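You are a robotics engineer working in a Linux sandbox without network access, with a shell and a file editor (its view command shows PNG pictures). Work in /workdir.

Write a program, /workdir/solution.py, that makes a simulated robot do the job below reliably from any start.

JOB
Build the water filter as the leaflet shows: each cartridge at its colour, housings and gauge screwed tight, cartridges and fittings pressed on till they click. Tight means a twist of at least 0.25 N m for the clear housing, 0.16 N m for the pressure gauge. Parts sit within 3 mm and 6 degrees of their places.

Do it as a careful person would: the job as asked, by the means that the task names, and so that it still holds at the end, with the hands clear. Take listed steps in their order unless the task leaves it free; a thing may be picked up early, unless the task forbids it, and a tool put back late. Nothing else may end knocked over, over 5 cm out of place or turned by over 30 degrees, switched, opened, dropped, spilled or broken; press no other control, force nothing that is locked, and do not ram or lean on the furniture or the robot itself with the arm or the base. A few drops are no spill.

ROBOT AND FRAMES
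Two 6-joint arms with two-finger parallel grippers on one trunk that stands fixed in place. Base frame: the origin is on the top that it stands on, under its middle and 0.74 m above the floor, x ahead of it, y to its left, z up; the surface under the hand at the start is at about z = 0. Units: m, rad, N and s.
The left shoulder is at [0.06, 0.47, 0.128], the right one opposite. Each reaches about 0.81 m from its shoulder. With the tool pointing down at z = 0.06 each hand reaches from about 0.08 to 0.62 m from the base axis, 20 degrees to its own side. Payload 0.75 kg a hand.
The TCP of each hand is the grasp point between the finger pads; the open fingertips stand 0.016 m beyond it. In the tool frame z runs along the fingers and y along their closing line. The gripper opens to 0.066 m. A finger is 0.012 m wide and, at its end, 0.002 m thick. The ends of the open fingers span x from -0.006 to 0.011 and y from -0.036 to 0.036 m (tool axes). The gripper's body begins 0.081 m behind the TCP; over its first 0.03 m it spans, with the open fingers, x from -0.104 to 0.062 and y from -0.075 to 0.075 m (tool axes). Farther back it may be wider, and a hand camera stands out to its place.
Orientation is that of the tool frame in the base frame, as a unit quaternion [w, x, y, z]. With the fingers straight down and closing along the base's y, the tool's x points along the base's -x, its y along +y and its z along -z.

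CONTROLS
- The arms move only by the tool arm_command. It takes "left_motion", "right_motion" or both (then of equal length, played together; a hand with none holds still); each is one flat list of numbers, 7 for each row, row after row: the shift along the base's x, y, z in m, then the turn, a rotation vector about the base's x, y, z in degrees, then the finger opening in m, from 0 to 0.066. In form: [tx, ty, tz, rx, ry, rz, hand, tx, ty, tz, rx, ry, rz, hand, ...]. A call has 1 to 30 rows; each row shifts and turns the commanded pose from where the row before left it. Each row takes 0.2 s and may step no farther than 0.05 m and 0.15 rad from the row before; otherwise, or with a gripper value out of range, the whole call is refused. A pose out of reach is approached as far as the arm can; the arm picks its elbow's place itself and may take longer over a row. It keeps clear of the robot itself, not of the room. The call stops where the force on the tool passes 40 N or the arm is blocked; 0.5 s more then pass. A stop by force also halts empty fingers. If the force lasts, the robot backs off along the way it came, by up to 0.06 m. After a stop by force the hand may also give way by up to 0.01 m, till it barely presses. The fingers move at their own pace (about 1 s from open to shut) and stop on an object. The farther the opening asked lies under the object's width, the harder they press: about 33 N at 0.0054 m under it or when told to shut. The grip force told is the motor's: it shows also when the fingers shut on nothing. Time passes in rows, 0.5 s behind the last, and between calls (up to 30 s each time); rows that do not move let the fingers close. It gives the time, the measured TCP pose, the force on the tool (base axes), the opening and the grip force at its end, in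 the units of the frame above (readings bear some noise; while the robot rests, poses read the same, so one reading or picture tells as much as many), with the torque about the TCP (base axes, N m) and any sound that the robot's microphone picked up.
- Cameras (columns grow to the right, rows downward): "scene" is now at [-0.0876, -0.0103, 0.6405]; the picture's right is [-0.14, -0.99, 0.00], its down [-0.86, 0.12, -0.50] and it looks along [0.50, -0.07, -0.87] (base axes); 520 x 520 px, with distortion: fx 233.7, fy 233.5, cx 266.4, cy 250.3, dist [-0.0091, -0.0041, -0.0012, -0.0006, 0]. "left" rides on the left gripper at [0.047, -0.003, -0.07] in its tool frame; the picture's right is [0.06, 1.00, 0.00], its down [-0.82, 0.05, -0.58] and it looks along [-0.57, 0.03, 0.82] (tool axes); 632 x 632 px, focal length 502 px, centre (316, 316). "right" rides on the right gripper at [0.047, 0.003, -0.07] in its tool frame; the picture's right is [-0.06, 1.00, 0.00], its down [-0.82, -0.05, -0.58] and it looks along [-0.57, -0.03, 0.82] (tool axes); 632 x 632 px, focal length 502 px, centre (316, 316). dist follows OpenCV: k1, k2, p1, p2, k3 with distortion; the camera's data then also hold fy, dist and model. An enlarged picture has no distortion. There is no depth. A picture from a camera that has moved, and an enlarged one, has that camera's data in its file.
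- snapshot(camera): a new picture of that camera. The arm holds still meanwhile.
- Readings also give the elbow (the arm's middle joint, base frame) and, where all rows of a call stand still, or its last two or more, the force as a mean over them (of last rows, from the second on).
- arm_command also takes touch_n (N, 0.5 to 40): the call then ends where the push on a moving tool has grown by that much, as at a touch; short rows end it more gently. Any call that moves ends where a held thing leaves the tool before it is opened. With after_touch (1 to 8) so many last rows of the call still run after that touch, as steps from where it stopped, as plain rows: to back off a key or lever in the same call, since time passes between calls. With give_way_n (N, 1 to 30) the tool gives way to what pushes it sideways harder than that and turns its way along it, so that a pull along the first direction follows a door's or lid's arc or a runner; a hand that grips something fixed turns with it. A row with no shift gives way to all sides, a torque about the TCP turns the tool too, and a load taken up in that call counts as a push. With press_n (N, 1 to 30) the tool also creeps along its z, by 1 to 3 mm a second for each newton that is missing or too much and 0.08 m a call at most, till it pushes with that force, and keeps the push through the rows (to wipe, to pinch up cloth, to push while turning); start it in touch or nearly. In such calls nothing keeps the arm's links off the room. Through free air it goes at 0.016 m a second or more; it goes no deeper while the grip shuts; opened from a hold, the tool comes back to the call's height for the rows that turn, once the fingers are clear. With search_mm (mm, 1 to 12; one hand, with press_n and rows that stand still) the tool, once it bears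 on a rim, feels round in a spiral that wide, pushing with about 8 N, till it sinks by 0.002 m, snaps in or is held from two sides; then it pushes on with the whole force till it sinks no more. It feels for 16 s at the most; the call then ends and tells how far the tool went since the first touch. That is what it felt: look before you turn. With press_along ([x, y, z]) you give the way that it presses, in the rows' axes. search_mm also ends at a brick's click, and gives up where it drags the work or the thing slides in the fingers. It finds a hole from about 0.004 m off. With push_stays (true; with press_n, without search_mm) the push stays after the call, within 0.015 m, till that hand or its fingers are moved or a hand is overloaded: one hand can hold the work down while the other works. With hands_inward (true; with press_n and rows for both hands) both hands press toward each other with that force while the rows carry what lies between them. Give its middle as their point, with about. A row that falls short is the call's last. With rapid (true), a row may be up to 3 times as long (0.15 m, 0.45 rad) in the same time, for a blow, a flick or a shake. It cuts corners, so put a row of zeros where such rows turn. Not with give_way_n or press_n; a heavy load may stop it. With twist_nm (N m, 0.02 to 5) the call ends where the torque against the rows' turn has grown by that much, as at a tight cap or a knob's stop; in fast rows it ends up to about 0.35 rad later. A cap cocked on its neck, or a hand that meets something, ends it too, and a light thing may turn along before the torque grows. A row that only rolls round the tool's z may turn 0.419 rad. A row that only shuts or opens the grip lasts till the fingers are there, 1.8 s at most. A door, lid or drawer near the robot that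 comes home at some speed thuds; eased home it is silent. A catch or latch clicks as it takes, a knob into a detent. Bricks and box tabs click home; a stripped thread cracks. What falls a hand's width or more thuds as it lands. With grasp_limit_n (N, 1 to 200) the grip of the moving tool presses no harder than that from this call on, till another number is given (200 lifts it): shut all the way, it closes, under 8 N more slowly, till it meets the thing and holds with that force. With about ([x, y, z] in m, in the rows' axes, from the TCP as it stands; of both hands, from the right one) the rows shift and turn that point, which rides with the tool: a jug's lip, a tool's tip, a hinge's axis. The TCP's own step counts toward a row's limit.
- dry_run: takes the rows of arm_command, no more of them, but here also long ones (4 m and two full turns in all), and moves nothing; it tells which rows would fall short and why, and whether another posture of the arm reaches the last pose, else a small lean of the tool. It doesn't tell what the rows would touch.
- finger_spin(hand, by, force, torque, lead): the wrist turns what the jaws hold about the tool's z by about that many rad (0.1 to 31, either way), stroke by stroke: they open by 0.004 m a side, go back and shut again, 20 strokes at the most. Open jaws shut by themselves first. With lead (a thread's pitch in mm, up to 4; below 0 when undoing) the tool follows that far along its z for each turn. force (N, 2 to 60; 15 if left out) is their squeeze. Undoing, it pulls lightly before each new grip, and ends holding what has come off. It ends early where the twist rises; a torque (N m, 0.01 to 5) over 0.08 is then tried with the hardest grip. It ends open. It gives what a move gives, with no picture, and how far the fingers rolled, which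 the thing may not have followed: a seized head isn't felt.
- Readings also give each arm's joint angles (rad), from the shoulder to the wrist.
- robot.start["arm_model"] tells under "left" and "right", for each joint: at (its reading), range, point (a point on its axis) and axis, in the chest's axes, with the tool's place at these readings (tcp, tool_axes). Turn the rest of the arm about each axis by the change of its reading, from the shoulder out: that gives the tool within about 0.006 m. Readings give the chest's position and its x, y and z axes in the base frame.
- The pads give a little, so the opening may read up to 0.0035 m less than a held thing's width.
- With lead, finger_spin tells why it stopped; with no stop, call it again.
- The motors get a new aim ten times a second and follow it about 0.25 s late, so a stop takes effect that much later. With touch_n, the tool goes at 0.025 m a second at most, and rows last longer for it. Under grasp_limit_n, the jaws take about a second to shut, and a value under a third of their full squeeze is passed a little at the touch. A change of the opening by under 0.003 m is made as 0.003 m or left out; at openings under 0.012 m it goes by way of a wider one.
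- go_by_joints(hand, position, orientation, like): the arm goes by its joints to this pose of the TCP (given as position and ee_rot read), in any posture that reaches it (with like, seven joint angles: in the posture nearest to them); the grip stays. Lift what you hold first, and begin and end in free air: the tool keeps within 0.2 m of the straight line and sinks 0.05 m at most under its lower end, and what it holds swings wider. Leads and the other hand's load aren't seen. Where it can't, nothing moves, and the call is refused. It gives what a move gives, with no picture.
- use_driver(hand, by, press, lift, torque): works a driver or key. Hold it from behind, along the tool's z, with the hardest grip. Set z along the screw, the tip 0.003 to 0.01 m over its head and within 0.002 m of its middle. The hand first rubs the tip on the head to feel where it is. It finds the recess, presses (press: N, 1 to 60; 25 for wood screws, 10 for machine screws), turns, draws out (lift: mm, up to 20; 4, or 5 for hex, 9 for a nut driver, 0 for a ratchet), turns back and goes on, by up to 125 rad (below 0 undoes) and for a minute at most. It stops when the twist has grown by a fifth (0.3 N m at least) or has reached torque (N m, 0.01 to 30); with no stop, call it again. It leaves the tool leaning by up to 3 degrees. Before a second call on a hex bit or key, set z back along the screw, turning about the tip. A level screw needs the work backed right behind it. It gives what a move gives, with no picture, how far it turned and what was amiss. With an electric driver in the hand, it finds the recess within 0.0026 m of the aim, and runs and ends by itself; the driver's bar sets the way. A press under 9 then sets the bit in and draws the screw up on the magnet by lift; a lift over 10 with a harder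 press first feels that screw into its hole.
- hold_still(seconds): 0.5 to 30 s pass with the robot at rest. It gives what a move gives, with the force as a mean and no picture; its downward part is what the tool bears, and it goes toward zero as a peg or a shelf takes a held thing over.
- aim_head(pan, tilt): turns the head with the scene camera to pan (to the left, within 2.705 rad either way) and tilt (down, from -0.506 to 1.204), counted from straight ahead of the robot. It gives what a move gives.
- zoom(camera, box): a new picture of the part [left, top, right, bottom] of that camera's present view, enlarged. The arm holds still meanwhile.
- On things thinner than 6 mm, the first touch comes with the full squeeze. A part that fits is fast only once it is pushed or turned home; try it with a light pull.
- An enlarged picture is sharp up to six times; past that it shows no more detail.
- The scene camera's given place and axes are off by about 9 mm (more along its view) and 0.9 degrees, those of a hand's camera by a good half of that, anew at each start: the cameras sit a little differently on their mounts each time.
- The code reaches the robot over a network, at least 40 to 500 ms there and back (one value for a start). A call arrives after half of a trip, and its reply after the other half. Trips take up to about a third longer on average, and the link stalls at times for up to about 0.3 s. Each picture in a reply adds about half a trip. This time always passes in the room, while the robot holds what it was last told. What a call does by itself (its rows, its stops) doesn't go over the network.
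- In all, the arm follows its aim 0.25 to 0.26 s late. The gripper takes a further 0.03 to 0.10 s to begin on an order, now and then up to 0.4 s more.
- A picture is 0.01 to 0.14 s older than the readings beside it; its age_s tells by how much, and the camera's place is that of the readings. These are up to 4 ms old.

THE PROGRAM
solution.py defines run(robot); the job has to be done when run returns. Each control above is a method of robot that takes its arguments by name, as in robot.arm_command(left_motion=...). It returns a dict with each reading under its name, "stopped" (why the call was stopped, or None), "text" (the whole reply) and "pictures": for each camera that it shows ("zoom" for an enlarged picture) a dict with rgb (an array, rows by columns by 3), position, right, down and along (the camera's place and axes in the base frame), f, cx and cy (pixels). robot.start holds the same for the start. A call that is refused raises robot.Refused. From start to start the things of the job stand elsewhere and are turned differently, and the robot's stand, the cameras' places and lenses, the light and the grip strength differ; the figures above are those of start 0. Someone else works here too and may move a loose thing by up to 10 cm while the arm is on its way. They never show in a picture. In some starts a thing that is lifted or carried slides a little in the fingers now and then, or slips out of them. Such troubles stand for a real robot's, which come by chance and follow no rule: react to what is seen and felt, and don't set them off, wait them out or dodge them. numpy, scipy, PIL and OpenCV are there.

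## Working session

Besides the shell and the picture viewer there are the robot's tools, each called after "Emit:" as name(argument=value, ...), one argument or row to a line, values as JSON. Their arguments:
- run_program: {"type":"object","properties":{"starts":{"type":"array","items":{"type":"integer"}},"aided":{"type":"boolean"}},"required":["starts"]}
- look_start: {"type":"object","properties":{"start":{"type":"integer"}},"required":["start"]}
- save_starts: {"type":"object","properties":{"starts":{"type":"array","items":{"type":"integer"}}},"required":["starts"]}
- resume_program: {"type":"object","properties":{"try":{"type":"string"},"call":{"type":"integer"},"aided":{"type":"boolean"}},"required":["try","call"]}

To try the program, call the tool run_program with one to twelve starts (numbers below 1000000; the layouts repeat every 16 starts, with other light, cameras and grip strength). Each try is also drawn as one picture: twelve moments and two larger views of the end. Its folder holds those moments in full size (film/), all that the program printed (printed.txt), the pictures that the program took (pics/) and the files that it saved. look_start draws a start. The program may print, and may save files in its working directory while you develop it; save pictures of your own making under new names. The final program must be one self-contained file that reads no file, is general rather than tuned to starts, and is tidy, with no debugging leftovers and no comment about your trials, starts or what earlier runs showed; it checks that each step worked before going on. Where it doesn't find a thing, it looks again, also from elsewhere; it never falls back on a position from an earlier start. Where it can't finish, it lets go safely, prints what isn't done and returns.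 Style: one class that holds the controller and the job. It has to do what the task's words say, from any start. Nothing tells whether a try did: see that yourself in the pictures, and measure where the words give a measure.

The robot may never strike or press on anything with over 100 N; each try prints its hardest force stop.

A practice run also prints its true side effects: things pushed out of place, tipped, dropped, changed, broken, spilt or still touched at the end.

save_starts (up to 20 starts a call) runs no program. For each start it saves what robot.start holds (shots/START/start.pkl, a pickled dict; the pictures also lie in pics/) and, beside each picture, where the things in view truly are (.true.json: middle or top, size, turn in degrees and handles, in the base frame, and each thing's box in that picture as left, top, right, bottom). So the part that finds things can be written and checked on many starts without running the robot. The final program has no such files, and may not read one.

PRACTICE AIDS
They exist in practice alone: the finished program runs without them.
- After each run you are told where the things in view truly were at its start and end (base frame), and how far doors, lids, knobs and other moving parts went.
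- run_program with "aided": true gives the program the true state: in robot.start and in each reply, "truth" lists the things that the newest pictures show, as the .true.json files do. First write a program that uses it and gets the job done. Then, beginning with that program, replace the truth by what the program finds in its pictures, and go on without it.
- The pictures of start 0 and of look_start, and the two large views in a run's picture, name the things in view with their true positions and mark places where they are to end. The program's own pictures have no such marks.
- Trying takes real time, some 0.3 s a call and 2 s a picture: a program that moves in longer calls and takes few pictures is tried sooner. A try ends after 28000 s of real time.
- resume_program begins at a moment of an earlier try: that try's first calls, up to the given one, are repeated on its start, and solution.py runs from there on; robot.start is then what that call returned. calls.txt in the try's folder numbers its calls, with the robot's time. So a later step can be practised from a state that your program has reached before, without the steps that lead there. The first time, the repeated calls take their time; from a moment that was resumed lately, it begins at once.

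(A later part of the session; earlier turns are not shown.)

```bash
cd /workdir; cat src/d_arm.py src/f_planning.py
```

```text
# ---------------------------------------------------------------- the robot at work

class Setback(Exception):
    """A step did not go as planned."""


class FilterBuilder:
    def __init__(self, robot):
        self.robot = robot
        self.reading = dict(robot.start)
        self.arms = [self.new_arm('left', -1), self.new_arm('right', 1)]
        self.scene_fix = np.eye(4)
        self.tiles = self.base_box = self.base = self.leaflet = None
        self.parts, self.last_places, self.vantages, self.backdrops = [], [], [], []
        self.clicked = False

    def new_arm(self, hand, side):
        """An arm's state: `told` is the arm as its readings have it, `errors` its calibration, `shunned` the poses
        that have failed it, `hold` its load's pose in the tool frame and `source` where that came from."""
        stand = pose([0.06, -0.47 * side, 0.128])
        arm = SimpleNamespace(hand=hand, side=side, stand=stand, told=SimpleNamespace(side=side, stand=stand),
                              errors=np.zeros((3, 6)), opening=WIDEST, parked=False, wood=None, shunned=[],
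                              load=None, grip=None, hold=None, source=None)
        self.forget_aim(arm)
        return arm

    # ------------------------------------------------------------ moving

    def call(self, control, **arguments):
        try:
            reply = getattr(self.robot, control)(**arguments)
        except self.robot.Refused as refusal:
            raise Setback(f'{control} was refused: {refusal}') from refusal
        self.reading.update(reply)
        return reply

    def read(self, arm):
        return pose(self.reading[arm.hand + '_position'],
                    Rotation.from_quat(np.roll(self.reading[arm.hand + '_ee_rot'], -1)).as_matrix())

    def joints(self, arm):
        return inverse(arm.told, self.read(arm)) + arm.errors[0]

    def tool(self, arm):
        return forward(arm, self.joints(arm))

    def width(self, arm):
        return self.reading[arm.hand + '_grip_width']

    def forget_aim(self, arm):
        arm.aim, arm.bias = self.read(arm), np.zeros(6)

    def send(self, arm, rows, **options):
        """Plays rows. A stop or a short row leaves the robot's aim where the hand is, and a press shifts it there."""
        arm.parked = False
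        for i in range(0, len(rows), 30):
            reply = self.call('arm_command', **{arm.hand + '_motion': np.ravel(rows[i:i + 30]).tolist()}, **options)
            self.listen(arm, reply['text'].partition('heard:')[2].partition('\n')[0])
            stopped = reply['stopped'] or ('out of reach' if 'out of reach' in reply['text'] else None)
            if stopped:
                self.forget_aim(arm)
                return stopped
        if 'press_n' in options:
            arm.aim = pose(origin(self.read(arm)), arm.aim[:3, :3])
        return None

    def listen(self, arm, heard):
        """Notes a click; a pop tells that the push fit under the hand has come undone."""
        for sound in re.findall('snap|click|pop', heard):
            self.clicked = sound != 'pop'
            for part in self.parts if sound == 'pop' else []:
                if part.kind not in ('ring', *THREADS) and norm((part.T - self.tool(arm))[:2, 3]) < 0.035:
                    part.fast = part.done = False

    def wait(self, arm, rows=1, **options):
        return self.send(arm, [[0] * 6 + [arm.opening]] * rows, **options)

    def fingers(self, arm, opening):
        arm.opening = opening
        self.wait(arm)

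    def press(self, arm, force, sway=0.0, **options):
        """Presses straight down and eases off again. With sway the hand circles toward its shoulder under the load,
        which frees a part that binds on its guide."""
        rows = [[0] * 6 + [arm.opening]] * 12
        if sway:
            loop = circle(sway, count=12) @ about(Z, bearing(arm, origin(arm.aim))).T
            rows += [[*shift, 0, 0, 0, arm.opening] for shift in np.roll(loop, -1, 0) - loop]
        self.send(arm, rows, press_n=force, press_along=[0, 0, -1], **options)
        if force > 5:
            self.wait(arm, 5, press_n=3, press_along=[0, 0, -1])

    def roll(self, arm, angle, step=0.41, **options):
        """Turns the wrist alone, clockwise seen from behind; tells why it stopped early, if it did."""
        count = 1 + int(abs(angle) / step)
        row = [0, 0, 0, *np.degrees(arm.aim[:3, 2] * angle / count), arm.opening]
        arm.aim = spun(arm.aim, angle)
        return self.send(arm, [row] * count, **options)

    def twist(self, arm):
        return -self.read(arm)[:3, 2] @ self.reading[arm.hand + '_wrist_torque']

    def lag(self, arm):
        return inverse(arm.told, arm.aim) - inverse(arm.told, self.read(arm))

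    def move(self, arm, *goals, step=0.04, tries=3):
        """Moves through the goals, leading each joint by its sag and by its friction play."""
        path = joint_path(arm, self.joints(arm), goals, step)
        lag, aims = self.lag(arm), [arm.aim]
        for q, way in zip(path[1:], np.diff(path, axis=0)):
            lag = lag + (arm.bias + np.sign(way) * PLAY - lag) * ramp(abs(way), 0, rad(0.06)) ** 2
            aims.append(forward(arm.told, q - arm.errors[0] + lag))
        arm.aim = aims[-1]
        stopped = self.send(arm, [[*row, arm.opening] for row in rows_through(np.array(aims), step)])
        if stopped and tries and ('out of reach' in stopped or 'left the tool' in stopped and not arm.load):
            nearest = norm(inverse(arm, np.array(goals)) - self.joints(arm), axis=1).argmin()
            self.move(arm, *goals[nearest:], step=step, tries=tries - 1)
            return
        if stopped:
            if 'left the tool' not in stopped:
                arm.shunned.append(goals[-1])
            raise Setback(f'the {arm.hand} arm stopped: {stopped}')
        lag = self.lag(arm)
        arm.bias = np.clip(arm.bias, lag - PLAY, lag + PLAY)
        if step <= 0.008:
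            sliding = (self.joints(arm) - path[0]) * np.sign(way) > rad(0.15)
            arm.bias[sliding] = (lag - np.sign(way) * PLAY)[sliding]

    def settle(self, arm, goal, aside=0.001, upright=0.0012, tries=10):
        """Brings the load's foot, or else the fingertips, to where the goal has them; gives the error that is left.
        Small errors are trimmed by the elbow and the wrist alone, which have the least play."""
        point, errors = origin(arm.hold) if arm.load else FINGERTIPS, []
        while True:
            q = self.joints(arm)
            points = place(forward(arm, q + 1e-4 * np.eye(7, 6)), point)[:, 0]
            errors.append(error := points[6] - place(goal, point)[0])
            leeway = max(len(errors) / 4, 1)
            stuck = len(errors) > 2 and norm(error) > 0.0025 and norm(error - errors[-3]) < 0.001
            if (norm(error[:2]) < leeway * aside and abs(error[2]) < leeway * upright or len(errors) > tries
                    or stuck or self.reading[arm.hand + '_ft_force'][2] > 7 and error[2] > upright):
                return error
            slopes, first = (points[2:5] - points[6]).T / 1e-4, int(abs(error[2]) < 0.7 * upright)
            trim = 0.9 * np.linalg.solve(slopes[:3 - first, first:], error[:3 - first])
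            if norm(error) > 0.008 or norm(trim) > rad(4) or lean(inv(goal) @ self.tool(arm)) > rad(2.5):
                self.move(arm, goal, step=0.004)
            else:
                q[2 + first:5] -= trim
                self.move(arm, forward(arm, q), step=0.003)

    # ------------------------------------------------------------ planning

    def shapes(self, *skipped):
        return np.vstack([np.zeros((0, 9))] + [moved(part.T, part.model.shape) for part in self.others(*skipped)])

    def others(self, *skipped):
        return [part for part in self.parts if not any(part is other for other in skipped)]

    def gaps(self, points, *skipped):
        """Each point's distance from the room and its things, up to 0.03 m; the top and the plate count as farther."""
        flat = points.reshape(-1, 3)
        x, y, z = place(inv(self.leaflet), flat).T
        board = np.max([0.8 * (LEAFLET_SLOPE * z - x), -y - 0.03, y - LEAFLET_WIDTH], 0)
        plate = gap_to_box(flat, self.base, PLATE) + 0.013 * ramp(z - 2 * PLATE[2], -0.002, 0)
        gap = np.min([z + 0.013, SILL - x, board, plate], 0).clip(None, 0.03)
        for shape in [MAST, *(moved(arm.stand, TURRET) for arm in self.arms),
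                      *np.split(moved(self.base, BASE.shape), [3, 6, 9]),
                      *(moved(part.T, part.model.shape) for part in self.others(*skipped))]:
            ends, margin = shape[:, :6].reshape(-1, 3), shape[:, 6:8].max() + 0.03
            near = np.flatnonzero(z < ends[:, 2].max() + 0.035)
            near = near[((flat[near] > ends.min(0) - margin) & (flat[near] < ends.max(0) + margin)).all(1)]
            gap[near] = np.minimum(gap[near], gap_to_shape(flat[near], shape))
        return gap.reshape(points.shape[:-1])

    def clearance(self, arm, poses, points, *skipped):
        """For each tool pose, how near these points of the tool and the arm's links come to anything."""
        elbow = elbow_of(arm, inverse(arm, poses))
        links = np.concatenate([np.linspace(0.3 * origin(arm.stand) + 0.7 * elbow, elbow, 2, axis=-2),
                                np.linspace(elbow, wrist_of(poses), 6, axis=-2)], -2)
        links = [links + 0.035 * way for way in (-Z, X, -X, Y, -Y)]
        return self.gaps(np.concatenate([place(poses, points), *links], -2), *skipped).min(-1)

    def travel(self, arm, goal):
        """Goes to the goal by the shortest of several ways that keeps the arm and its load clear."""
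        start, q = self.tool(arm), self.joints(arm)
        points = hand_points(max(arm.opening, self.width(arm)))
        if arm.load:
            points = np.vstack([points, place(arm.hold, arm.load.model.skin), place(arm.hold, circle(0.012))])

        def rising(T, height):
            return [drawn_in(arm, shifted(T, rise * Z)) for rise in np.linspace(0, height - T[2, 3], 4)[1:]
                    if rise > 0.002]

        def route(height, detour):
            up, down = rising(start, height), [*rising(goal, height)[::-1], goal]
            middle = forward(arm, (inverse(arm, [start, *up][-1]) + inverse(arm, down[0])) / 2)
            legs = [up, [drawn_in(arm, shifted(middle, detour)), down[0]], down[1:]]
            poses = forward(arm, joint_path(arm, q, sum(legs, []), 0.018))
            steps = np.diff(origin(poses), axis=0)
            gap = self.clearance(arm, poses, points, arm.load)
            risk = ((0.03 - np.minimum(gap[1:], gap[:-1])) / 0.008) ** 2 @ norm(steps[:, :2], axis=1)
            barred = gap.min() < min(gap[0], gap[-1], 0.008) - 0.002 or not reaches(arm, poses[len(poses) // 2])
            return norm(steps, axis=1).sum() + risk + 10 * barred + 8 * (1 - reaches(arm, poses).mean()), legs

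        heights = np.arange(min(start[2, 3], goal[2, 3]), 0.37, 0.03)
        cost, legs = min((route(height, 0 * Z) for height in heights), key=lambda item: item[0])
        if cost > 10:
            cost, legs = min((route(height, detour) for height in heights[::2] for detour in circle(0.09, 0.03)),
                             key=lambda item: item[0])
        if cost > 10 or not reaches(arm, goal):
            arm.shunned.append(goal)
            raise Setback(f'the {arm.hand} arm has no clear way')
        for leg in filter(None, legs):
            self.move(arm, *leg)

    def park(self, arm):
        if not arm.parked:
            self.travel(arm, self.parking(arm))
            arm.parked = True

    def park_all(self):
        for arm in self.arms:
            self.park(arm)

    @staticmethod
    def parking(arm):
        return tool_pose([0.24, -0.5 * arm.side, 0.27], 0)

    def burdens(self, arm, part, grasps, opening, standoffs, lift):
        """What each tool pose at a part costs, with its way in and out and a lift; infinite where it is barred."""
        way = np.array([backed(grasps, share * standoffs[:, None]) for share in (0, 0.5, 1)])
        able = reaches(arm, way[::2]).all(0) & reaches(arm, shifted(grasps, lift * Z))
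        palm = place(grasps[able], PALM)
        able[able] = np.minimum(palm[..., 2], gap_to_box(palm, self.base, PLATE)).min(-1) > 0.006
        way, hand = way[:, able], hand_points(opening)
        gap = self.clearance(arm, way, hand, part).min(0)
        costs, q = np.full(able.shape, np.inf), inverse(arm, way[0])
        posture = 0.4 * ramp(stretch(arm, way[0]), 0.57, 0.6)
        posture += 3 * ramp(q[:, 4], rad(35), rad(15)) + 0.06 * q[:, 5] ** 2
        posture += 8 * ramp(gap_to_shape(place(way[0], hand), moved(arm.stand, TURRET)).min(-1), 0.04, 0.015)
        costs[able] = np.where(gap > 0.002, (ramp(gap, 0.016, 0) * 3.2) ** 2 + posture, np.inf)
        for T in arm.shunned:
            costs += 4 * ramp(norm(place(grasps, PALM) - place(T, PALM), axis=-1).mean(-1), 0.09, 0.03)
        return costs

    def grasp_costs(self, arm, part, T, lift=0.015):
        """The cost of every grasp of a part that stands at T, by grip and yaw."""
        return self.burdens(arm, part, T @ part.model.grasps, part.model.opening, part.model.standoffs, lift)

    @staticmethod
    def pairings(model, taking, giving):
        """Costs by grip, yaw of the grasp, and the part's turn from taking to giving."""
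        return np.stack([model.costs + taking + np.roll(giving, -k, 1) for k in range(len(YAWS))], -1)

    def free_spots(self, part):
        """Places on the top in front of or beside the base with room all round."""
        spots = grid(np.arange(0.14, self.base[0, 3] + 0.07, 0.04), np.arange(-0.44, 0.45, 0.04), [0])
        room = self.gaps(spots[:, None] + np.vstack([circle(r, 0.018, 12) for r in (0.01, 0.04)]), part).min(1)
        ahead = abs(spots[:, 1]) < spots[:, 0] + 0.1
        return spots[ahead & (room > 0.015) & (gap_to_box(spots, self.base, PLATE) > 0.06)]

    def plan(self, seat):
        """The best next carry toward filling the seat: straight to it, or to a spot where it can be taken anew."""
        parts = [part for part in self.parts if part.kind == seat.kind and not part.seat]
        if not parts:
            raise Setback(f'no loose {seat.kind} is in sight')
        if all(lean(part.T) > rad(15) for part in parts):
            return self.plan_righting(parts[0])
        parts = [part for part in parts if lean(part.T) <= rad(15)]
        model, T, plans = parts[0].model, self.base @ seat.T, []
        dropped = seat.entry + 0.008 if seat.kind == 'ring' else 0
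        steep = np.where(abs(model.tilts) > model.steepest, np.inf, 0)[:, None]
        giving = [self.grasp_costs(arm, parts[0], shifted(T, dropped * Z), seat.entry + HOVER - dropped) + steep
                  for arm in self.arms]
        takers = [(part, arm, self.grasp_costs(arm, part, part.T)) for part in parts for arm in self.arms]

        def offer(part, arm, costs, target, seat):
            grip, yaw, spin = np.unravel_index(costs.argmin(), costs.shape)
            plans.append(SimpleNamespace(cost=costs.min(), part=part, arm=arm, seat=seat,
                                         target=spun(target, YAWS[spin]), grip=grip_of(model, grip, yaw)))

        keyed = 0 if model.round else np.where(YAWS == 0, 0, np.inf)
        for part, arm, taking in takers:
            offer(part, arm, self.pairings(model, taking, giving[arm.side > 0]) + keyed, T, seat)
        if min(plan.cost for plan in plans) > RELAY_COST + 1 and seat.kind != 'ring':
            takers = sorted(takers, key=lambda item: self.pairings(model, item[2], np.zeros_like(item[2])).min())[:2]
            for spot in sorted(self.free_spots(parts[0]), key=lambda spot: norm(spot - origin(T)))[:30]:
                there = [self.grasp_costs(arm, takers[0][0], pose(spot)) for arm in self.arms]
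                onward = np.min([self.pairings(model, b, a).min((0, 1)) for a, b in zip(there, giving)], 0)
                onward = RELAY_COST + (onward.min() if model.round else onward)
                for part, arm, taking in takers:
                    offer(part, arm, self.pairings(model, taking, there[arm.side > 0]) + onward, pose(spot), None)
        best = min(plans, key=lambda plan: plan.cost)
        if np.isinf(best.cost):
            raise Setback(f'no grasp brings the {seat.kind} to its place')
        return best

    def plan_righting(self, part):
        """The best carry that stands a fallen part up, or else lays it so that the next carry can."""
        model, grips, options = part.model, list(fallen_grips(part.model, part.T)), []
        tipping = 0.55 * np.arctan(2 * model.shape[0, 6] / model.height)
        for arm, grip in itertools.product(self.arms, grips):
            taking = self.burdens(arm, part, (part.T @ grip.T)[None, None], grip.opening,
                                  np.array([grip.standoff]), 0.02).item()
            for tilt in RIGHTING_TILTS if np.isfinite(taking) else []:
                T = tool_pose(0 * Z, 0, tilt) @ inv(grip.T)
                T = shifted(T, -np.r_[place(T, model.waist * Z)[0, :2], place(T, model.skin)[:, 2].min()])
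                miss = abs(lean(T) - lean(model.rests))
                stands = miss[0] < tipping
                if stands or miss.min() < rad(10):
                    outlook = 4 * miss[0] / tipping if stands else 14 + 20 * (T[2, 2] < -0.9) + 10 * miss.min()
                    options.append((taking + outlook + tilt ** 2 + grip.cost, arm, grip, T))
        spots = self.free_spots(part)
        frames = spun(pose(spots)[:, None], YAWS)
        standoffs, tilted = np.full(len(spots), 0.06), backed(tool_pose(0.015 * Z, 0, rad(45)), 0.007)
        onward = [self.burdens(arm, part, frames @ tilted, WIDEST, standoffs, 0.02) for arm in self.arms]
        onward = np.min(onward, 0).clip(None, 20)
        best = SimpleNamespace(cost=np.inf)
        for bound, arm, grip, T in sorted(options, key=lambda option: option[0]):
            if bound > best.cost - 2:
                break
            costs = bound + self.burdens(arm, part, frames @ T @ grip.T, grip.opening, standoffs, 0.03)
            costs += 3 * norm(spots - origin(part.T), axis=1)[:, None]
            if lean(T) > tipping:
                costs += np.roll(onward, -round(heading(-T[:3, 2]) / YAWS[1]), 1)
            if costs.min(initial=np.inf) < best.cost:
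                best = SimpleNamespace(cost=costs.min(), part=part, arm=arm, seat=None, grip=grip,
                                       target=frames[np.unravel_index(costs.argmin(), costs.shape)] @ T)
        if np.isinf(best.cost):
            self.lose(part)
            raise Setback(f'no hand can pick up the fallen {part.kind}')
        return best

    def plan_turning(self, part):
        """The arm, the upright grasp and the pose to come from for screwing a part that stands on its thread."""
        options = []
        for arm, tips, tilt in itertools.product(self.arms, THREADS[part.kind].tips, rad([0, 2, 4, 6, 8])):
            yaw = bearing(arm, origin(part.T))
            grasp = backed(tool_pose(origin(part.T) + (tips + 0.008) * Z, yaw, tilt), TIP - 0.008)
            standoff = part.model.height - tips + 0.024
            starts = backed(tool_pose(origin(grasp), yaw, rad(np.arange(0, 41, 8))), standoff)
            sweep = self.gaps(place(spun(grasp, YAWS), hand_points(part.model.width + SLACK, 9)), part).min()
            if reaches(arm, grasp) and reaches(arm, starts).any() and sweep > 0.002:
                cost = 0.5 * np.degrees(tilt) - 10 * tips + 6 * ramp(sweep, 0.009, 0.002) + stretch(arm, grasp)
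                start = starts[np.argmax(stretch(arm, starts) < REACH - 0.004)]
                options.append((cost, arm, inv(part.T) @ grasp, inv(part.T) @ start))
        if not options:
            raise Setback(f'no hand can turn the {part.kind}')
        return min(options, key=lambda option: option[0])[1:]

    def plan_push(self, part, point, opening, yaw_costs=0):
        """The arm and the tool pose that put the fingertips on this point from above."""
        tilts = TILTS[:7, None]
        poses = backed(tool_pose(point, YAWS, tilts), TIP) @ pose(-PAD * X)
        costs = np.array([self.burdens(arm, part, shifted(poses, 0.02 * Z), opening, np.full(len(tilts), 0.04), 0)
                          + (tilts / 0.2) ** 2 + yaw_costs for arm in self.arms])
        if np.isinf(costs.min()):
            raise Setback(f'no hand can push the {part.kind} home')
        side, tilt, yaw = np.unravel_index(costs.argmin(), costs.shape)
        return self.arms[side], poses[tilt, yaw]
```

```bash
cd /workdir; cat src/e_seeing.py; grep -l "heard: pop" runs/046_*/trace.txt
```

```text
    # ------------------------------------------------------------ seeing with the hands

    @staticmethod
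    def camera_pose(arm, view, errors):
        """Where a hand's camera truly was, given the errors of the joints, its mount and the arm's stand."""
        true = SimpleNamespace(side=arm.side, stand=nudged(arm.told.stand, errors[2]))
        return forward(true, view.joints + errors[0]) @ view.mount @ nudged(np.eye(4), errors[1])

    def mount_view(self, arm, view):
        """Places a hand's view by the arm's calibration and masks the fingers out."""
        view.T, fingers = self.camera_pose(arm, view, arm.errors), np.zeros_like(view.open)
        tool = forward(arm, view.joints + arm.errors[0])
        for side in (-1, 1):
            points = finger_points(view.width, side, 9)
            cover(fingers, project(view, place(tool, points[points[:, 2] > -0.045])))
        view.open = 1 - cv2.dilate(fingers, np.ones((15, 15), 'u1'))
        return develop(view)

    def look(self, arm):
        """A view from the hand at rest."""
        self.wait(arm, 2)
        view = make_view(self.call('snapshot', camera=arm.hand)['pictures'][arm.hand], arm.wood)
        arm.wood = view.wood
        view.joints, view.width = inverse(arm.told, self.read(arm)), self.width(arm)
        view.mount = inv(self.read(arm)) @ view.T
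        return self.mount_view(arm, view)

    def viewpoints(self, arm, targets, yaws, tilts, heights):
        """The safe tool poses, at these heights, from which the hand's camera looks at one of the targets."""
        index, yaw, tilt, height = grid(range(len(targets)), rad(yaws), rad(tilts), heights).T
        target = np.array(targets)[index.astype(int)]
        T = tool_pose(target, bearing(arm, target) + yaw, tilt)
        eye, along = place(T, CAMERA)[:, 0], T[:, :3, :3] @ CAMERA_AXIS
        T = shifted(T, target - eye - along * ((2 * target[:, 2] - eye[:, 2] - height) / along[:, 2])[:, None])
        T = T[reaches(arm, T) & (norm(T[:, :2, 3], axis=1) > 0.17)]
        return T[self.clearance(arm, T, hand_points(WIDEST)) > 0.028]

    def look_from(self, arm, T):
        arm.opening = WIDEST
        self.travel(arm, T)
        return self.look(arm)

    def register(self, view, shift, tilt):
        """Where the base shows in a view whose camera is only roughly placed."""
        T, _ = search(view, BASE, self.base, [2.5 * shift, 2.5 * shift, 0, 0, 0, 2 * tilt])
        return refine(view, BASE, T, [shift] * 3 + [tilt] * 3, widths=(14, 10, 6, 4, 2))

    def adjust(self, arm, views, fingers=None):
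        """Fits an arm's errors so that its views show the base and the fingers where they are; gives the good views."""
        views = [view for view in views if view.quality > max(0.22, 0.6 * max(other.quality for other in views))]
        if not views:
            return views
        spreads = np.array([[0.02, 0.01, 0.01, 0.04, 0.04, 0.04], [0.005] * 3 + [0.008] * 3,
                            [0.02, 0.02, 0.005, 0.005, 0.005, 0.03]])
        stack = SimpleNamespace(joints=np.array([view.joints for view in views]), mount=views[0].mount)

        def misfits(x):
            errors = x.reshape(3, 6) * spreads
            own = misfit(views[0], fingers, np.eye(4), stack.mount @ nudged(np.eye(4), errors[1])) if fingers else []
            return np.concatenate([x, own, *(misfit(view, view.matches, self.base, camera)
                                             for view, camera in zip(views, self.camera_pose(arm, stack, errors)))])

        x = (arm.errors / spreads).ravel()
        for scale in (20, 0.7):
            x = least_squares(misfits, x, loss='soft_l1', f_scale=scale, max_nfev=15).x
        arm.errors = x.reshape(3, 6) * spreads
        arm.stand = nudged(arm.told.stand, arm.errors[2])
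        return views

    @staticmethod
    def find_fingers(views):
        """The fingers' edges in the mean of several views, where all else is blurred; they tell how the camera sits."""
        view = develop(SimpleNamespace(**{**vars(views[0]), 'T': views[0].mount, 'open': np.ones_like(views[0].open),
                                          'rgb': sum(view.rgb.astype('f4') for view in views) / len(views)}))
        fits = [fit(view, FINGERS, pose(shift * Z), [[0.016, 0.016, 0.005, 0, 0, 0]], [0.003] * 3 + [0.008] * 3)
                for shift in np.linspace(-0.018, 0.018, 5)]
        T, quality = max(fits, key=lambda item: item[1])
        return match(view, FINGERS, T, 2) if quality > 0.35 else None

    def calibrate(self, arm):
        """Views the base from very different postures to learn where the arm's tool and camera truly are."""
        targets = origin(self.base) + 0.04 * Z - arm.side * np.outer([0, 0.07, 0.14], Y)
        poses = self.viewpoints(arm, targets, [0, 30, -30, 60, -60, 90, -90, 120, -120],
                                [0, 15, -20], [0.26, 0.22, 0.18])
        postures, picked = inverse(arm, poses) * [3, 3, 3, 1.5, 1.5, 0.7], [0]
        while len(picked) < 24:
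            picked.append(norm(postures[:, None] - postures[picked], axis=2).min(1).argmax())
        views = []

        def take_in(view, T):
            view.plain.quality = edge_score(view, edges_of(view, BASE, T), T, 1)
            view.plain.matches = match(view, BASE, T, 2)

        for first, *rest in (picked[:12], picked[12:]):
            for i in [first, *sorted(rest, key=lambda i: abs(postures[i, 5]))]:
                with suppress(Setback):
                    view = self.look_from(arm, poses[i])
                    take_in(view, self.register(view, 0.02, 0.05))
                    views.append(view.plain)
                    self.adjust(arm, views)
            fingers = len(views) > 7 and self.find_fingers(views)
            if fingers and len(self.adjust(arm, views, fingers)) > 3:
                for _ in range(2):
                    for view in (self.mount_view(arm, view) for view in views):
                        T, _ = fit(view, BASE, self.base, [[0.004, 0.004, 0, 0, 0, 0]], [0.002] * 3 + [0.005] * 3)
                        take_in(view, T)
                    trusted = self.adjust(arm, views, fingers)
                if len(trusted) > 6:
                    return
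        raise Setback(f'the {arm.hand} camera does not see the base and the fingers well enough')

    def assembly(self):
        """A model of the base with the parts that are finished on it."""
        done = [part for part in self.parts if part.done]
        whole = model(np.vstack([BASE.shape, *(moved(inv(self.base) @ part.T, part.model.shape) for part in done)]),
                      [], sum((part.model.rims for part in done), BASE.rims), BASE.lines)
        return whole, self.shapes(*done)

    def base_in(self, view):
        """The base as this view has it, which takes up what the calibration leaves."""
        whole, others = self.assembly()
        hidden = np.zeros_like(view.open)
        for part in (arm.load for arm in self.arms if arm.load):
            if part.kind == 'ring':
                hidden[view.tints['red'] > 0.3] = 1
            else:
                hidden |= silhouette(view, moved(part.T, part.model.shape))
        view.open = view.open * (1 - cv2.dilate(hidden, np.ones((5, 5), 'u1')))
        if shown(view, whole, self.base, others) < 35:
            return self.base
        T, quality = fit(view, whole, self.base, [[0.004, 0.004, 0, 0, 0, 0], [0.015, 0.015, 0, 0, 0, 0.045]],
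                         [0.002, 0.002, 0.001, 0.002, 0.002, 0.005], others=others)
        return T if quality > 0.3 else self.base

    # ------------------------------------------------------------ seeing from the head

    def scene_view(self, box):
        view = make_view(self.call('zoom', camera='scene', box=[float(edge) for edge in box])['pictures']['zoom'])
        view.T = self.scene_fix @ view.T
        return develop(view)

    def find_base(self):
        """Finds the base, which from then on fixes the frame, and the leaflet."""
        for pan, tilt in [(0, 1.05), (0.15, 0.95), (-0.15, 1.15)]:
            self.call('aim_head', pan=pan, tilt=tilt)
            wide = develop(make_view(self.call('snapshot', camera='scene')['pictures']['scene']))
            self.base = self.search_base(wide)
            middle = project(wide, origin(self.base) + 0.04 * Z)[0]
            self.base_box = [*middle - 0.29 * wide.f, *middle + 0.29 * wide.f]
            view = self.scene_view(self.base_box)
            seen = self.register(view, 0.008, 0.016)
            if edge_score(view, edges_of(view, BASE, seen), seen, 1) > 0.35:
                break
        else:
            raise Setback('the base is not in sight')
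        self.base = spun(pose(origin(seen) * [1, 1, 0]), heading(seen[:3, 0]))
        self.scene_fix = self.base @ inv(seen)
        wide.T = self.scene_fix @ wide.T
        corners = project(wide, np.array([[0.2, 0.57, 0], [0.2, -0.57, 0], [0.7, 0, 0.13], [-0.02, 0, 0]]))
        (left, _), (right, _), (_, top), (_, bottom) = corners.clip(0, len(wide.open))
        self.tiles = [[x, top, x + bottom - top, bottom] for x in (left, right - bottom + top)]
        view = self.scene_view(self.tiles[0])
        poses = nudged(self.base, grid(np.arange(0.1, 0.3, 0.003), np.arange(-0.05, 0.25, 0.003), *[[0]] * 4))
        self.leaflet = poses[colour_score(view, LEAFLET, poses).argmax()]

    @staticmethod
    def search_base(view):
        poses = nudged(np.eye(4), grid(np.arange(0.1, 0.6, 0.01), np.arange(-0.3, 0.3, 0.01), [0], [0], [0],
                                       rad(np.arange(-30, 31, 6))))
        return search(view, BASE, poses[colour_score(view, BASE, poses).argmax()], [0.02, 0.02, 0, 0, 0, 0.08])[0]

    def follow_base(self):
        """Notes where the base has been pushed to, with the parts on it."""
        self.park_all()
        whole, others = self.assembly()
        T, quality = fit(self.scene_view(self.base_box), whole, self.base,
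                         [[0.004, 0.004, 0, 0, 0, 0.02], [0.1, 0.1, 0, 0, 0, 0.3]],
                         [0.003, 0.003, 0, 0, 0, 0.015], others=others)
        if quality > 0.3:
            for part in self.parts:
                if part.seat:
                    part.T = T @ inv(self.base) @ part.T
            self.base = T

    def missing(self):
        return [kind for kind in PARTS
                if sum(p.kind == kind for p in self.parts) < sum(step.kind == kind for step in STEPS)]

    def occupant(self, seat):
        return next((part for part in self.parts if part.seat is seat), None)

    def still_there(self, part, views):
        """Whether a view shows the part at its place, or none could show it."""
        others = self.shapes(part)
        shares = [shown(view, part.model, part.T, others) / len(edges_of(view, part.model, part.T)[0])
                  for view in views]
        if max(shares) < 0.4:
            return True
        _, quality = search(views[int(np.argmax(shares))], part.model, part.T, [0.01, 0.01, 0, 0, 0, 0], others=others)
        return quality > (0.25 if part.model.round else 0.05)

    def lose(self, part):
        """Forgets a part, to be looked for anew."""
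        self.parts = self.others(part)
        self.last_places = [place(part.T, part.model.skin).mean(0) * [1, 1, 0], *self.last_places[:1]]

    def explained(self, view, plate=('white', 'grey')):
        """A copy of a view without the colours of the known parts, and without these colours of the base."""
        view = SimpleNamespace(**{**vars(view), 'tints': dict(view.tints)})
        explain(view, [place(self.base, grid([-0.07, 0.07], [-0.19, 0.19], [0, 0.033])),
                       *map(skin, moved(self.base, BASE.shape))], plate)
        explain(view, map(skin, np.vstack([MAST[:2], self.shapes()])))
        return view

    def detect(self, views, barred=()):
        """Adds the missing parts that these views show standing on the top, away from the barred places; gives them."""
        views, known = [self.explained(view) for view in views], len(self.parts)
        free = (self.gaps(SPOTS + 0.02 * Z) > 0.008) & (SPOTS[..., 1] > self.base[1, 3] - BENCH)
        for kind in self.missing():
            spots = np.where(free[..., None], SPOTS + REST_HEIGHT * Z * (kind == 'ring'), np.nan)
            found = [item for view in views for item in spot(view, PARTS[kind], spots, 5, self.shapes())]
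            for T, quality in sorted(found, key=lambda item: -item[1]):
                taken = any(norm((T - other)[:2, 3]) <= 0.025 for other in [*barred, *(part.T for part in self.parts)])
                if quality > 0.3 and kind in self.missing() and not taken:
                    self.parts.append(new_part(kind, T))
                    for view in views:
                        explain(view, map(skin, moved(T, PARTS[kind].shape)))
        return self.parts[known:]

    def suspects(self, views, backdrops):
        """The likeliest places where these views show a thing that is not accounted for."""
        spots = SPOTS + 2 * PLATE[2] * Z * (gap_to_box(SPOTS + 0.01 * Z, self.base, PLATE) < 0)[..., None]
        found = [item for view, backdrop in zip(views, backdrops)
                 for item in oddities(self.explained(view, ['grey' if backdrop else 'odd']), spots, backdrop)
                 if self.gaps(item[1] + 0.015 * Z) > 0.004 and (backdrop or item[1][1] > self.base[1, 3] - BENCH)]
        return [near for _, near in sorted(found, key=lambda item: -item[0])[:4]]

    def candidates(self, view, near):
        """The ways, with their merits, in which a hand's view may show a missing part near this place:
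        standing, fallen or on its seat."""
        edge = gap_to_box(near * [1, 1, 0] + PLATE[2] * Z, self.base, PLATE)[0]
        beside, upon = self.explained(view, ['wood', 'odd']), self.explained(view, ['wood'])
        for kind in self.missing():
            looks = PARTS[kind]
            possible = [edge > -0.7 * looks.radius, edge < 0.8 * looks.radius, edge > 0 and kind == 'ring']
            floors = itertools.compress([(0, beside), (2 * PLATE[2], upon), (REST_HEIGHT, beside)], possible)
            for (floor, sight), rest in itertools.product(floors, looks.rests if self.backdrops else looks.rests[:1]):
                T, quality = settle_in(sight, looks, shifted(rest, [*near[:2], floor]), self.around())
                T, uneven = read_end(sight, looks, T)
                if self.gaps(place(T, looks.skin)).min() > -0.007:
                    doubt = 2 * max(uneven - 0.05, 0) * (abs(T[2, 2]) > 0.95)
                    yield merit(sight, looks, T, quality) - doubt, new_part(kind, T)
            for seat in STEPS:
                part = new_part(kind, self.base @ seat.T, seat)
                if seat.kind == kind and not self.occupant(seat) and norm(origin(part.T)[:2] - near[:2]) < 0.04:
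                    quality = self.view_seat(upon, part)
                    yield merit(upon, looks, part.T, quality) + 0.1, part

    def identify(self, view, near):
        """Adds the missing part that a hand's view shows near this place; a second view decides between ways to lie."""
        def second_opinion(part):
            spreads = freedom(part.model, part.T)
            again = fit(other, part.model, part.T, [[0.01, 0.01, 0, 0, 0, 4 * spreads[5]]],
                        spreads, others=self.around())
            return merit(other, part.model, *again)

        found = [(worth, part) for worth, part in self.candidates(view, near) if worth > 0.62]
        unclear = found and np.ptp([lean(part.T) for _, part in found]) > rad(10)
        if unclear and (other := self.look_over(near + 0.01 * Z)):
            found = [(worth + second_opinion(part), part) for worth, part in found]
        if found:
            self.parts.append(max(found, key=lambda item: item[0])[1])

    def examine(self, near, doubtful=None):
        """Looks for the missing parts at and round a place; a doubtful part there must show itself anew."""
        view = self.look_over(near + (doubtful.model.height / 2 if doubtful else 0.01) * Z)
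        if view:
            self.parts = self.others(doubtful)
            self.identify(view, near)
        if view and self.missing():
            standing = self.detect([view])
            self.parts = self.others(*standing)
            for other in [origin(part.T) for part in standing] + self.suspects([view], [None]):
                self.identify(view, other)

    def look_over(self, target):
        """A steep view of a place from a hand that gets there, and from a new side each time."""
        options = [(0.1 * rank + 10 * T[2, :3] @ CAMERA_AXIS + 0.5 * (arm.side * target[1] > 0)
                    + 20 * sum(norm(origin(T - old)) < 0.05 for old in self.vantages), arm, T)
                   for arm in self.arms
                   for rank, T in enumerate(self.viewpoints(arm, [target], [0, 70, -70], [-15, 5, 25], [0.24, 0.2]))]
        for _, arm, T in sorted(options, key=lambda option: option[0])[:4]:
            self.vantages.append(T)
            with suppress(Setback):
                self.park(self.arms[arm.side < 0])
                return self.look_from(arm, T)
        return None

    def survey(self, *wanted):
        """Brings the places of the loose parts up to date. The hands check what the head has newly found,
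        and search the whole top for a wanted part that it does not see."""
        views = [self.scene_view(box) for box in self.tiles]
        for part in self.parts:
            if not part.seat and not self.still_there(part, views):
                self.lose(part)
        checked = []
        while self.missing() and len(checked) < 5 and (found := self.detect(views, checked)):
            for part in found:
                if self.backdrops or not part.model.round:
                    checked.append(part.T)
                    self.examine(place(part.T, part.model.skin).mean(0) * [1, 1, 0], part)
        suspects = self.suspects(views, self.backdrops) if self.missing() else []
        for near in self.last_places + suspects + 2 * self.last_places[:1]:
            if self.missing():
                self.examine(near)
        eye = origin(views[0].T) * [1, 1, 0]
        hidden = [(origin(p.T) + 0.15 * (origin(p.T) - eye)) * [1, 1, 0] for p in self.parts if p.model.height > 0.05]
        for near in hidden + list(grid([0.12, 0.3, 0.48], [-0.42, -0.14, 0.14, 0.42], [0])):
            if set(self.missing()) & set(wanted):
                self.examine(near)
        self.backdrops = self.backdrops or [view.plain for view in views]
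        self.park_all()

    # ------------------------------------------------------------ seeing a part from close by

    def around(self, *skipped):
        return np.vstack([self.shapes(*skipped), moved(self.base, BASE.shape)])

    def locate(self, view, part):
        """Finds a part near its known place."""
        others, spreads = self.around(part), freedom(part.model, part.T)
        T, quality = search(view, part.model, part.T, [0.014, 0.014, 0, 0, 0, 5 * spreads[5]], others=others)
        if quality < (0.1 if lean(part.T) > rad(15) else 0.2):
            self.lose(part)
            raise Setback(f'the {part.kind} is not where it was')
        T = refine(view, part.model, T, spreads, others=others)
        part.T, _ = read_end(view, part.model, T)
        if part.T is not T:
            raise Setback(f'the {part.kind} lies the other way round')

    def check_hold(self, arm, view):
        """Finds how the load lies in the fingers now."""
        self.check_grip(arm)
        part, tool = arm.load, self.tool(arm)
        T, spin = tool @ arm.hold, int(part.kind == 'elbow')
        ahead = np.cross(tool[:3, 1], T[:3, 2])
        frame = pose(place(tool, np.array([PAD, 0, 0.01]))[0], np.c_[ahead, np.cross(T[:3, 2], ahead), T[:3, 2]])
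        ring = part.kind == 'ring'
        ranges = [[0.0015, 0.001, 0.002, 0, 0, 0], [0.0015, 0.001, 0.008, 0, 0, 0],
                  [0.004, 0.001, 0.004, 0, 0.1, 0] if ring else [0.0015, 0.001, 0.008, 0, 0.1, 0.1 * spin],
                  [0.002, 0.001, 0.004, 0, 0.1 if spin else 0.4, 0.6 * spin],
                  [0.004, 0, 0.3 * part.model.height, 0, 0.15, 0]]
        T, quality = fit(view, part.model if spin else part.model.core, T, ranges,
                         [0.001, 0.0007, 0.002, 0.03 if ring else 0.005, 0.02, 0.05 * spin], frame)
        if quality < 0.1:
            raise Setback(f'the {part.kind} does not lie in the fingers as it should')
        arm.hold, part.T = inv(tool) @ T, T

    def view_seat(self, view, part):
        """Finds how a part sits on its seat; tells how well the view shows it there."""
        home, spin = self.base_in(view) @ part.seat.T, 0 if part.model.round else 1
        if part.kind == 'ring':
            way, tilt, offset, height = grid(YAWS, rad([0, 8, 16, 22, 28, 34, 42, 52]), [0, 0.003, 0.006, 0.01, 0.016],
                                             np.arange(0, 0.026, 0.003)).T
            low = np.c_[np.cos(way), np.sin(way), 0 * way]
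            poses = nudged(home, np.c_[low * offset[:, None] + np.outer(height, Z), np.cross(Z, low) * tilt[:, None]])
            poses = poses[(height > 0.028 * np.sin(tilt) - 0.002) & (offset < 0.001 + 0.02 * tilt)]
            others, edges = self.around(part), edges_of(view, part.model, home)
            rough = edge_scores(view, edges, poses, 4) + colour_score(view, part.model, poses)
            fits = [refine(view, part.model, T, [0.002, 0.002, 0.003, 0.1, 0.1, 0], others=others, widths=(10, 6, 3, 2))
                    for T in poses[np.argsort(-rough)[:24:4]]]
            fits = [refine(view, part.model, home, [0.0004] * 3 + [0.005] * 3, others=others, widths=(6, 3, 2))] + [
                T for T in fits if place(inv(home) @ T, circle(0.028))[:, 2].min() > -0.003]
            qualities = [score(view, part.model, T[None], others=others)[0] + 0.12 * (T is fits[0]) for T in fits]
            T, quality = fits[int(np.argmax(qualities))], max(qualities)
        else:
            T, quality = fit(view, part.model, shifted(home, 0.006 * Z),
                             [[aside, aside, 0.009, 0, 0, 0.4 * spin] for aside in (0.001, 0.006)],
                             [0.0003, 0.0003, 0.004, 0.003, 0.003, 0.05 * spin], others=self.around(part))
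        part.T = self.base @ part.seat.T @ inv(home) @ T
        return quality

    def inspect(self, arm, part):
        """Looks at a part on its seat, from above if need be; gives its pose in the seat's frame."""
        if self.view_seat(self.look(arm), part) < 0.2:
            view = self.look_over(origin(part.T) + part.model.height / 2 * Z)
            if not view or self.view_seat(view, part) < 0.15:
                if not part.fast:
                    self.lose(part)
                    raise Setback(f'the {part.kind} is not on its seat')
                part.T = self.base @ part.seat.T
        return inv(self.base @ part.seat.T) @ part.T
runs/046_start217/trace.txt
```

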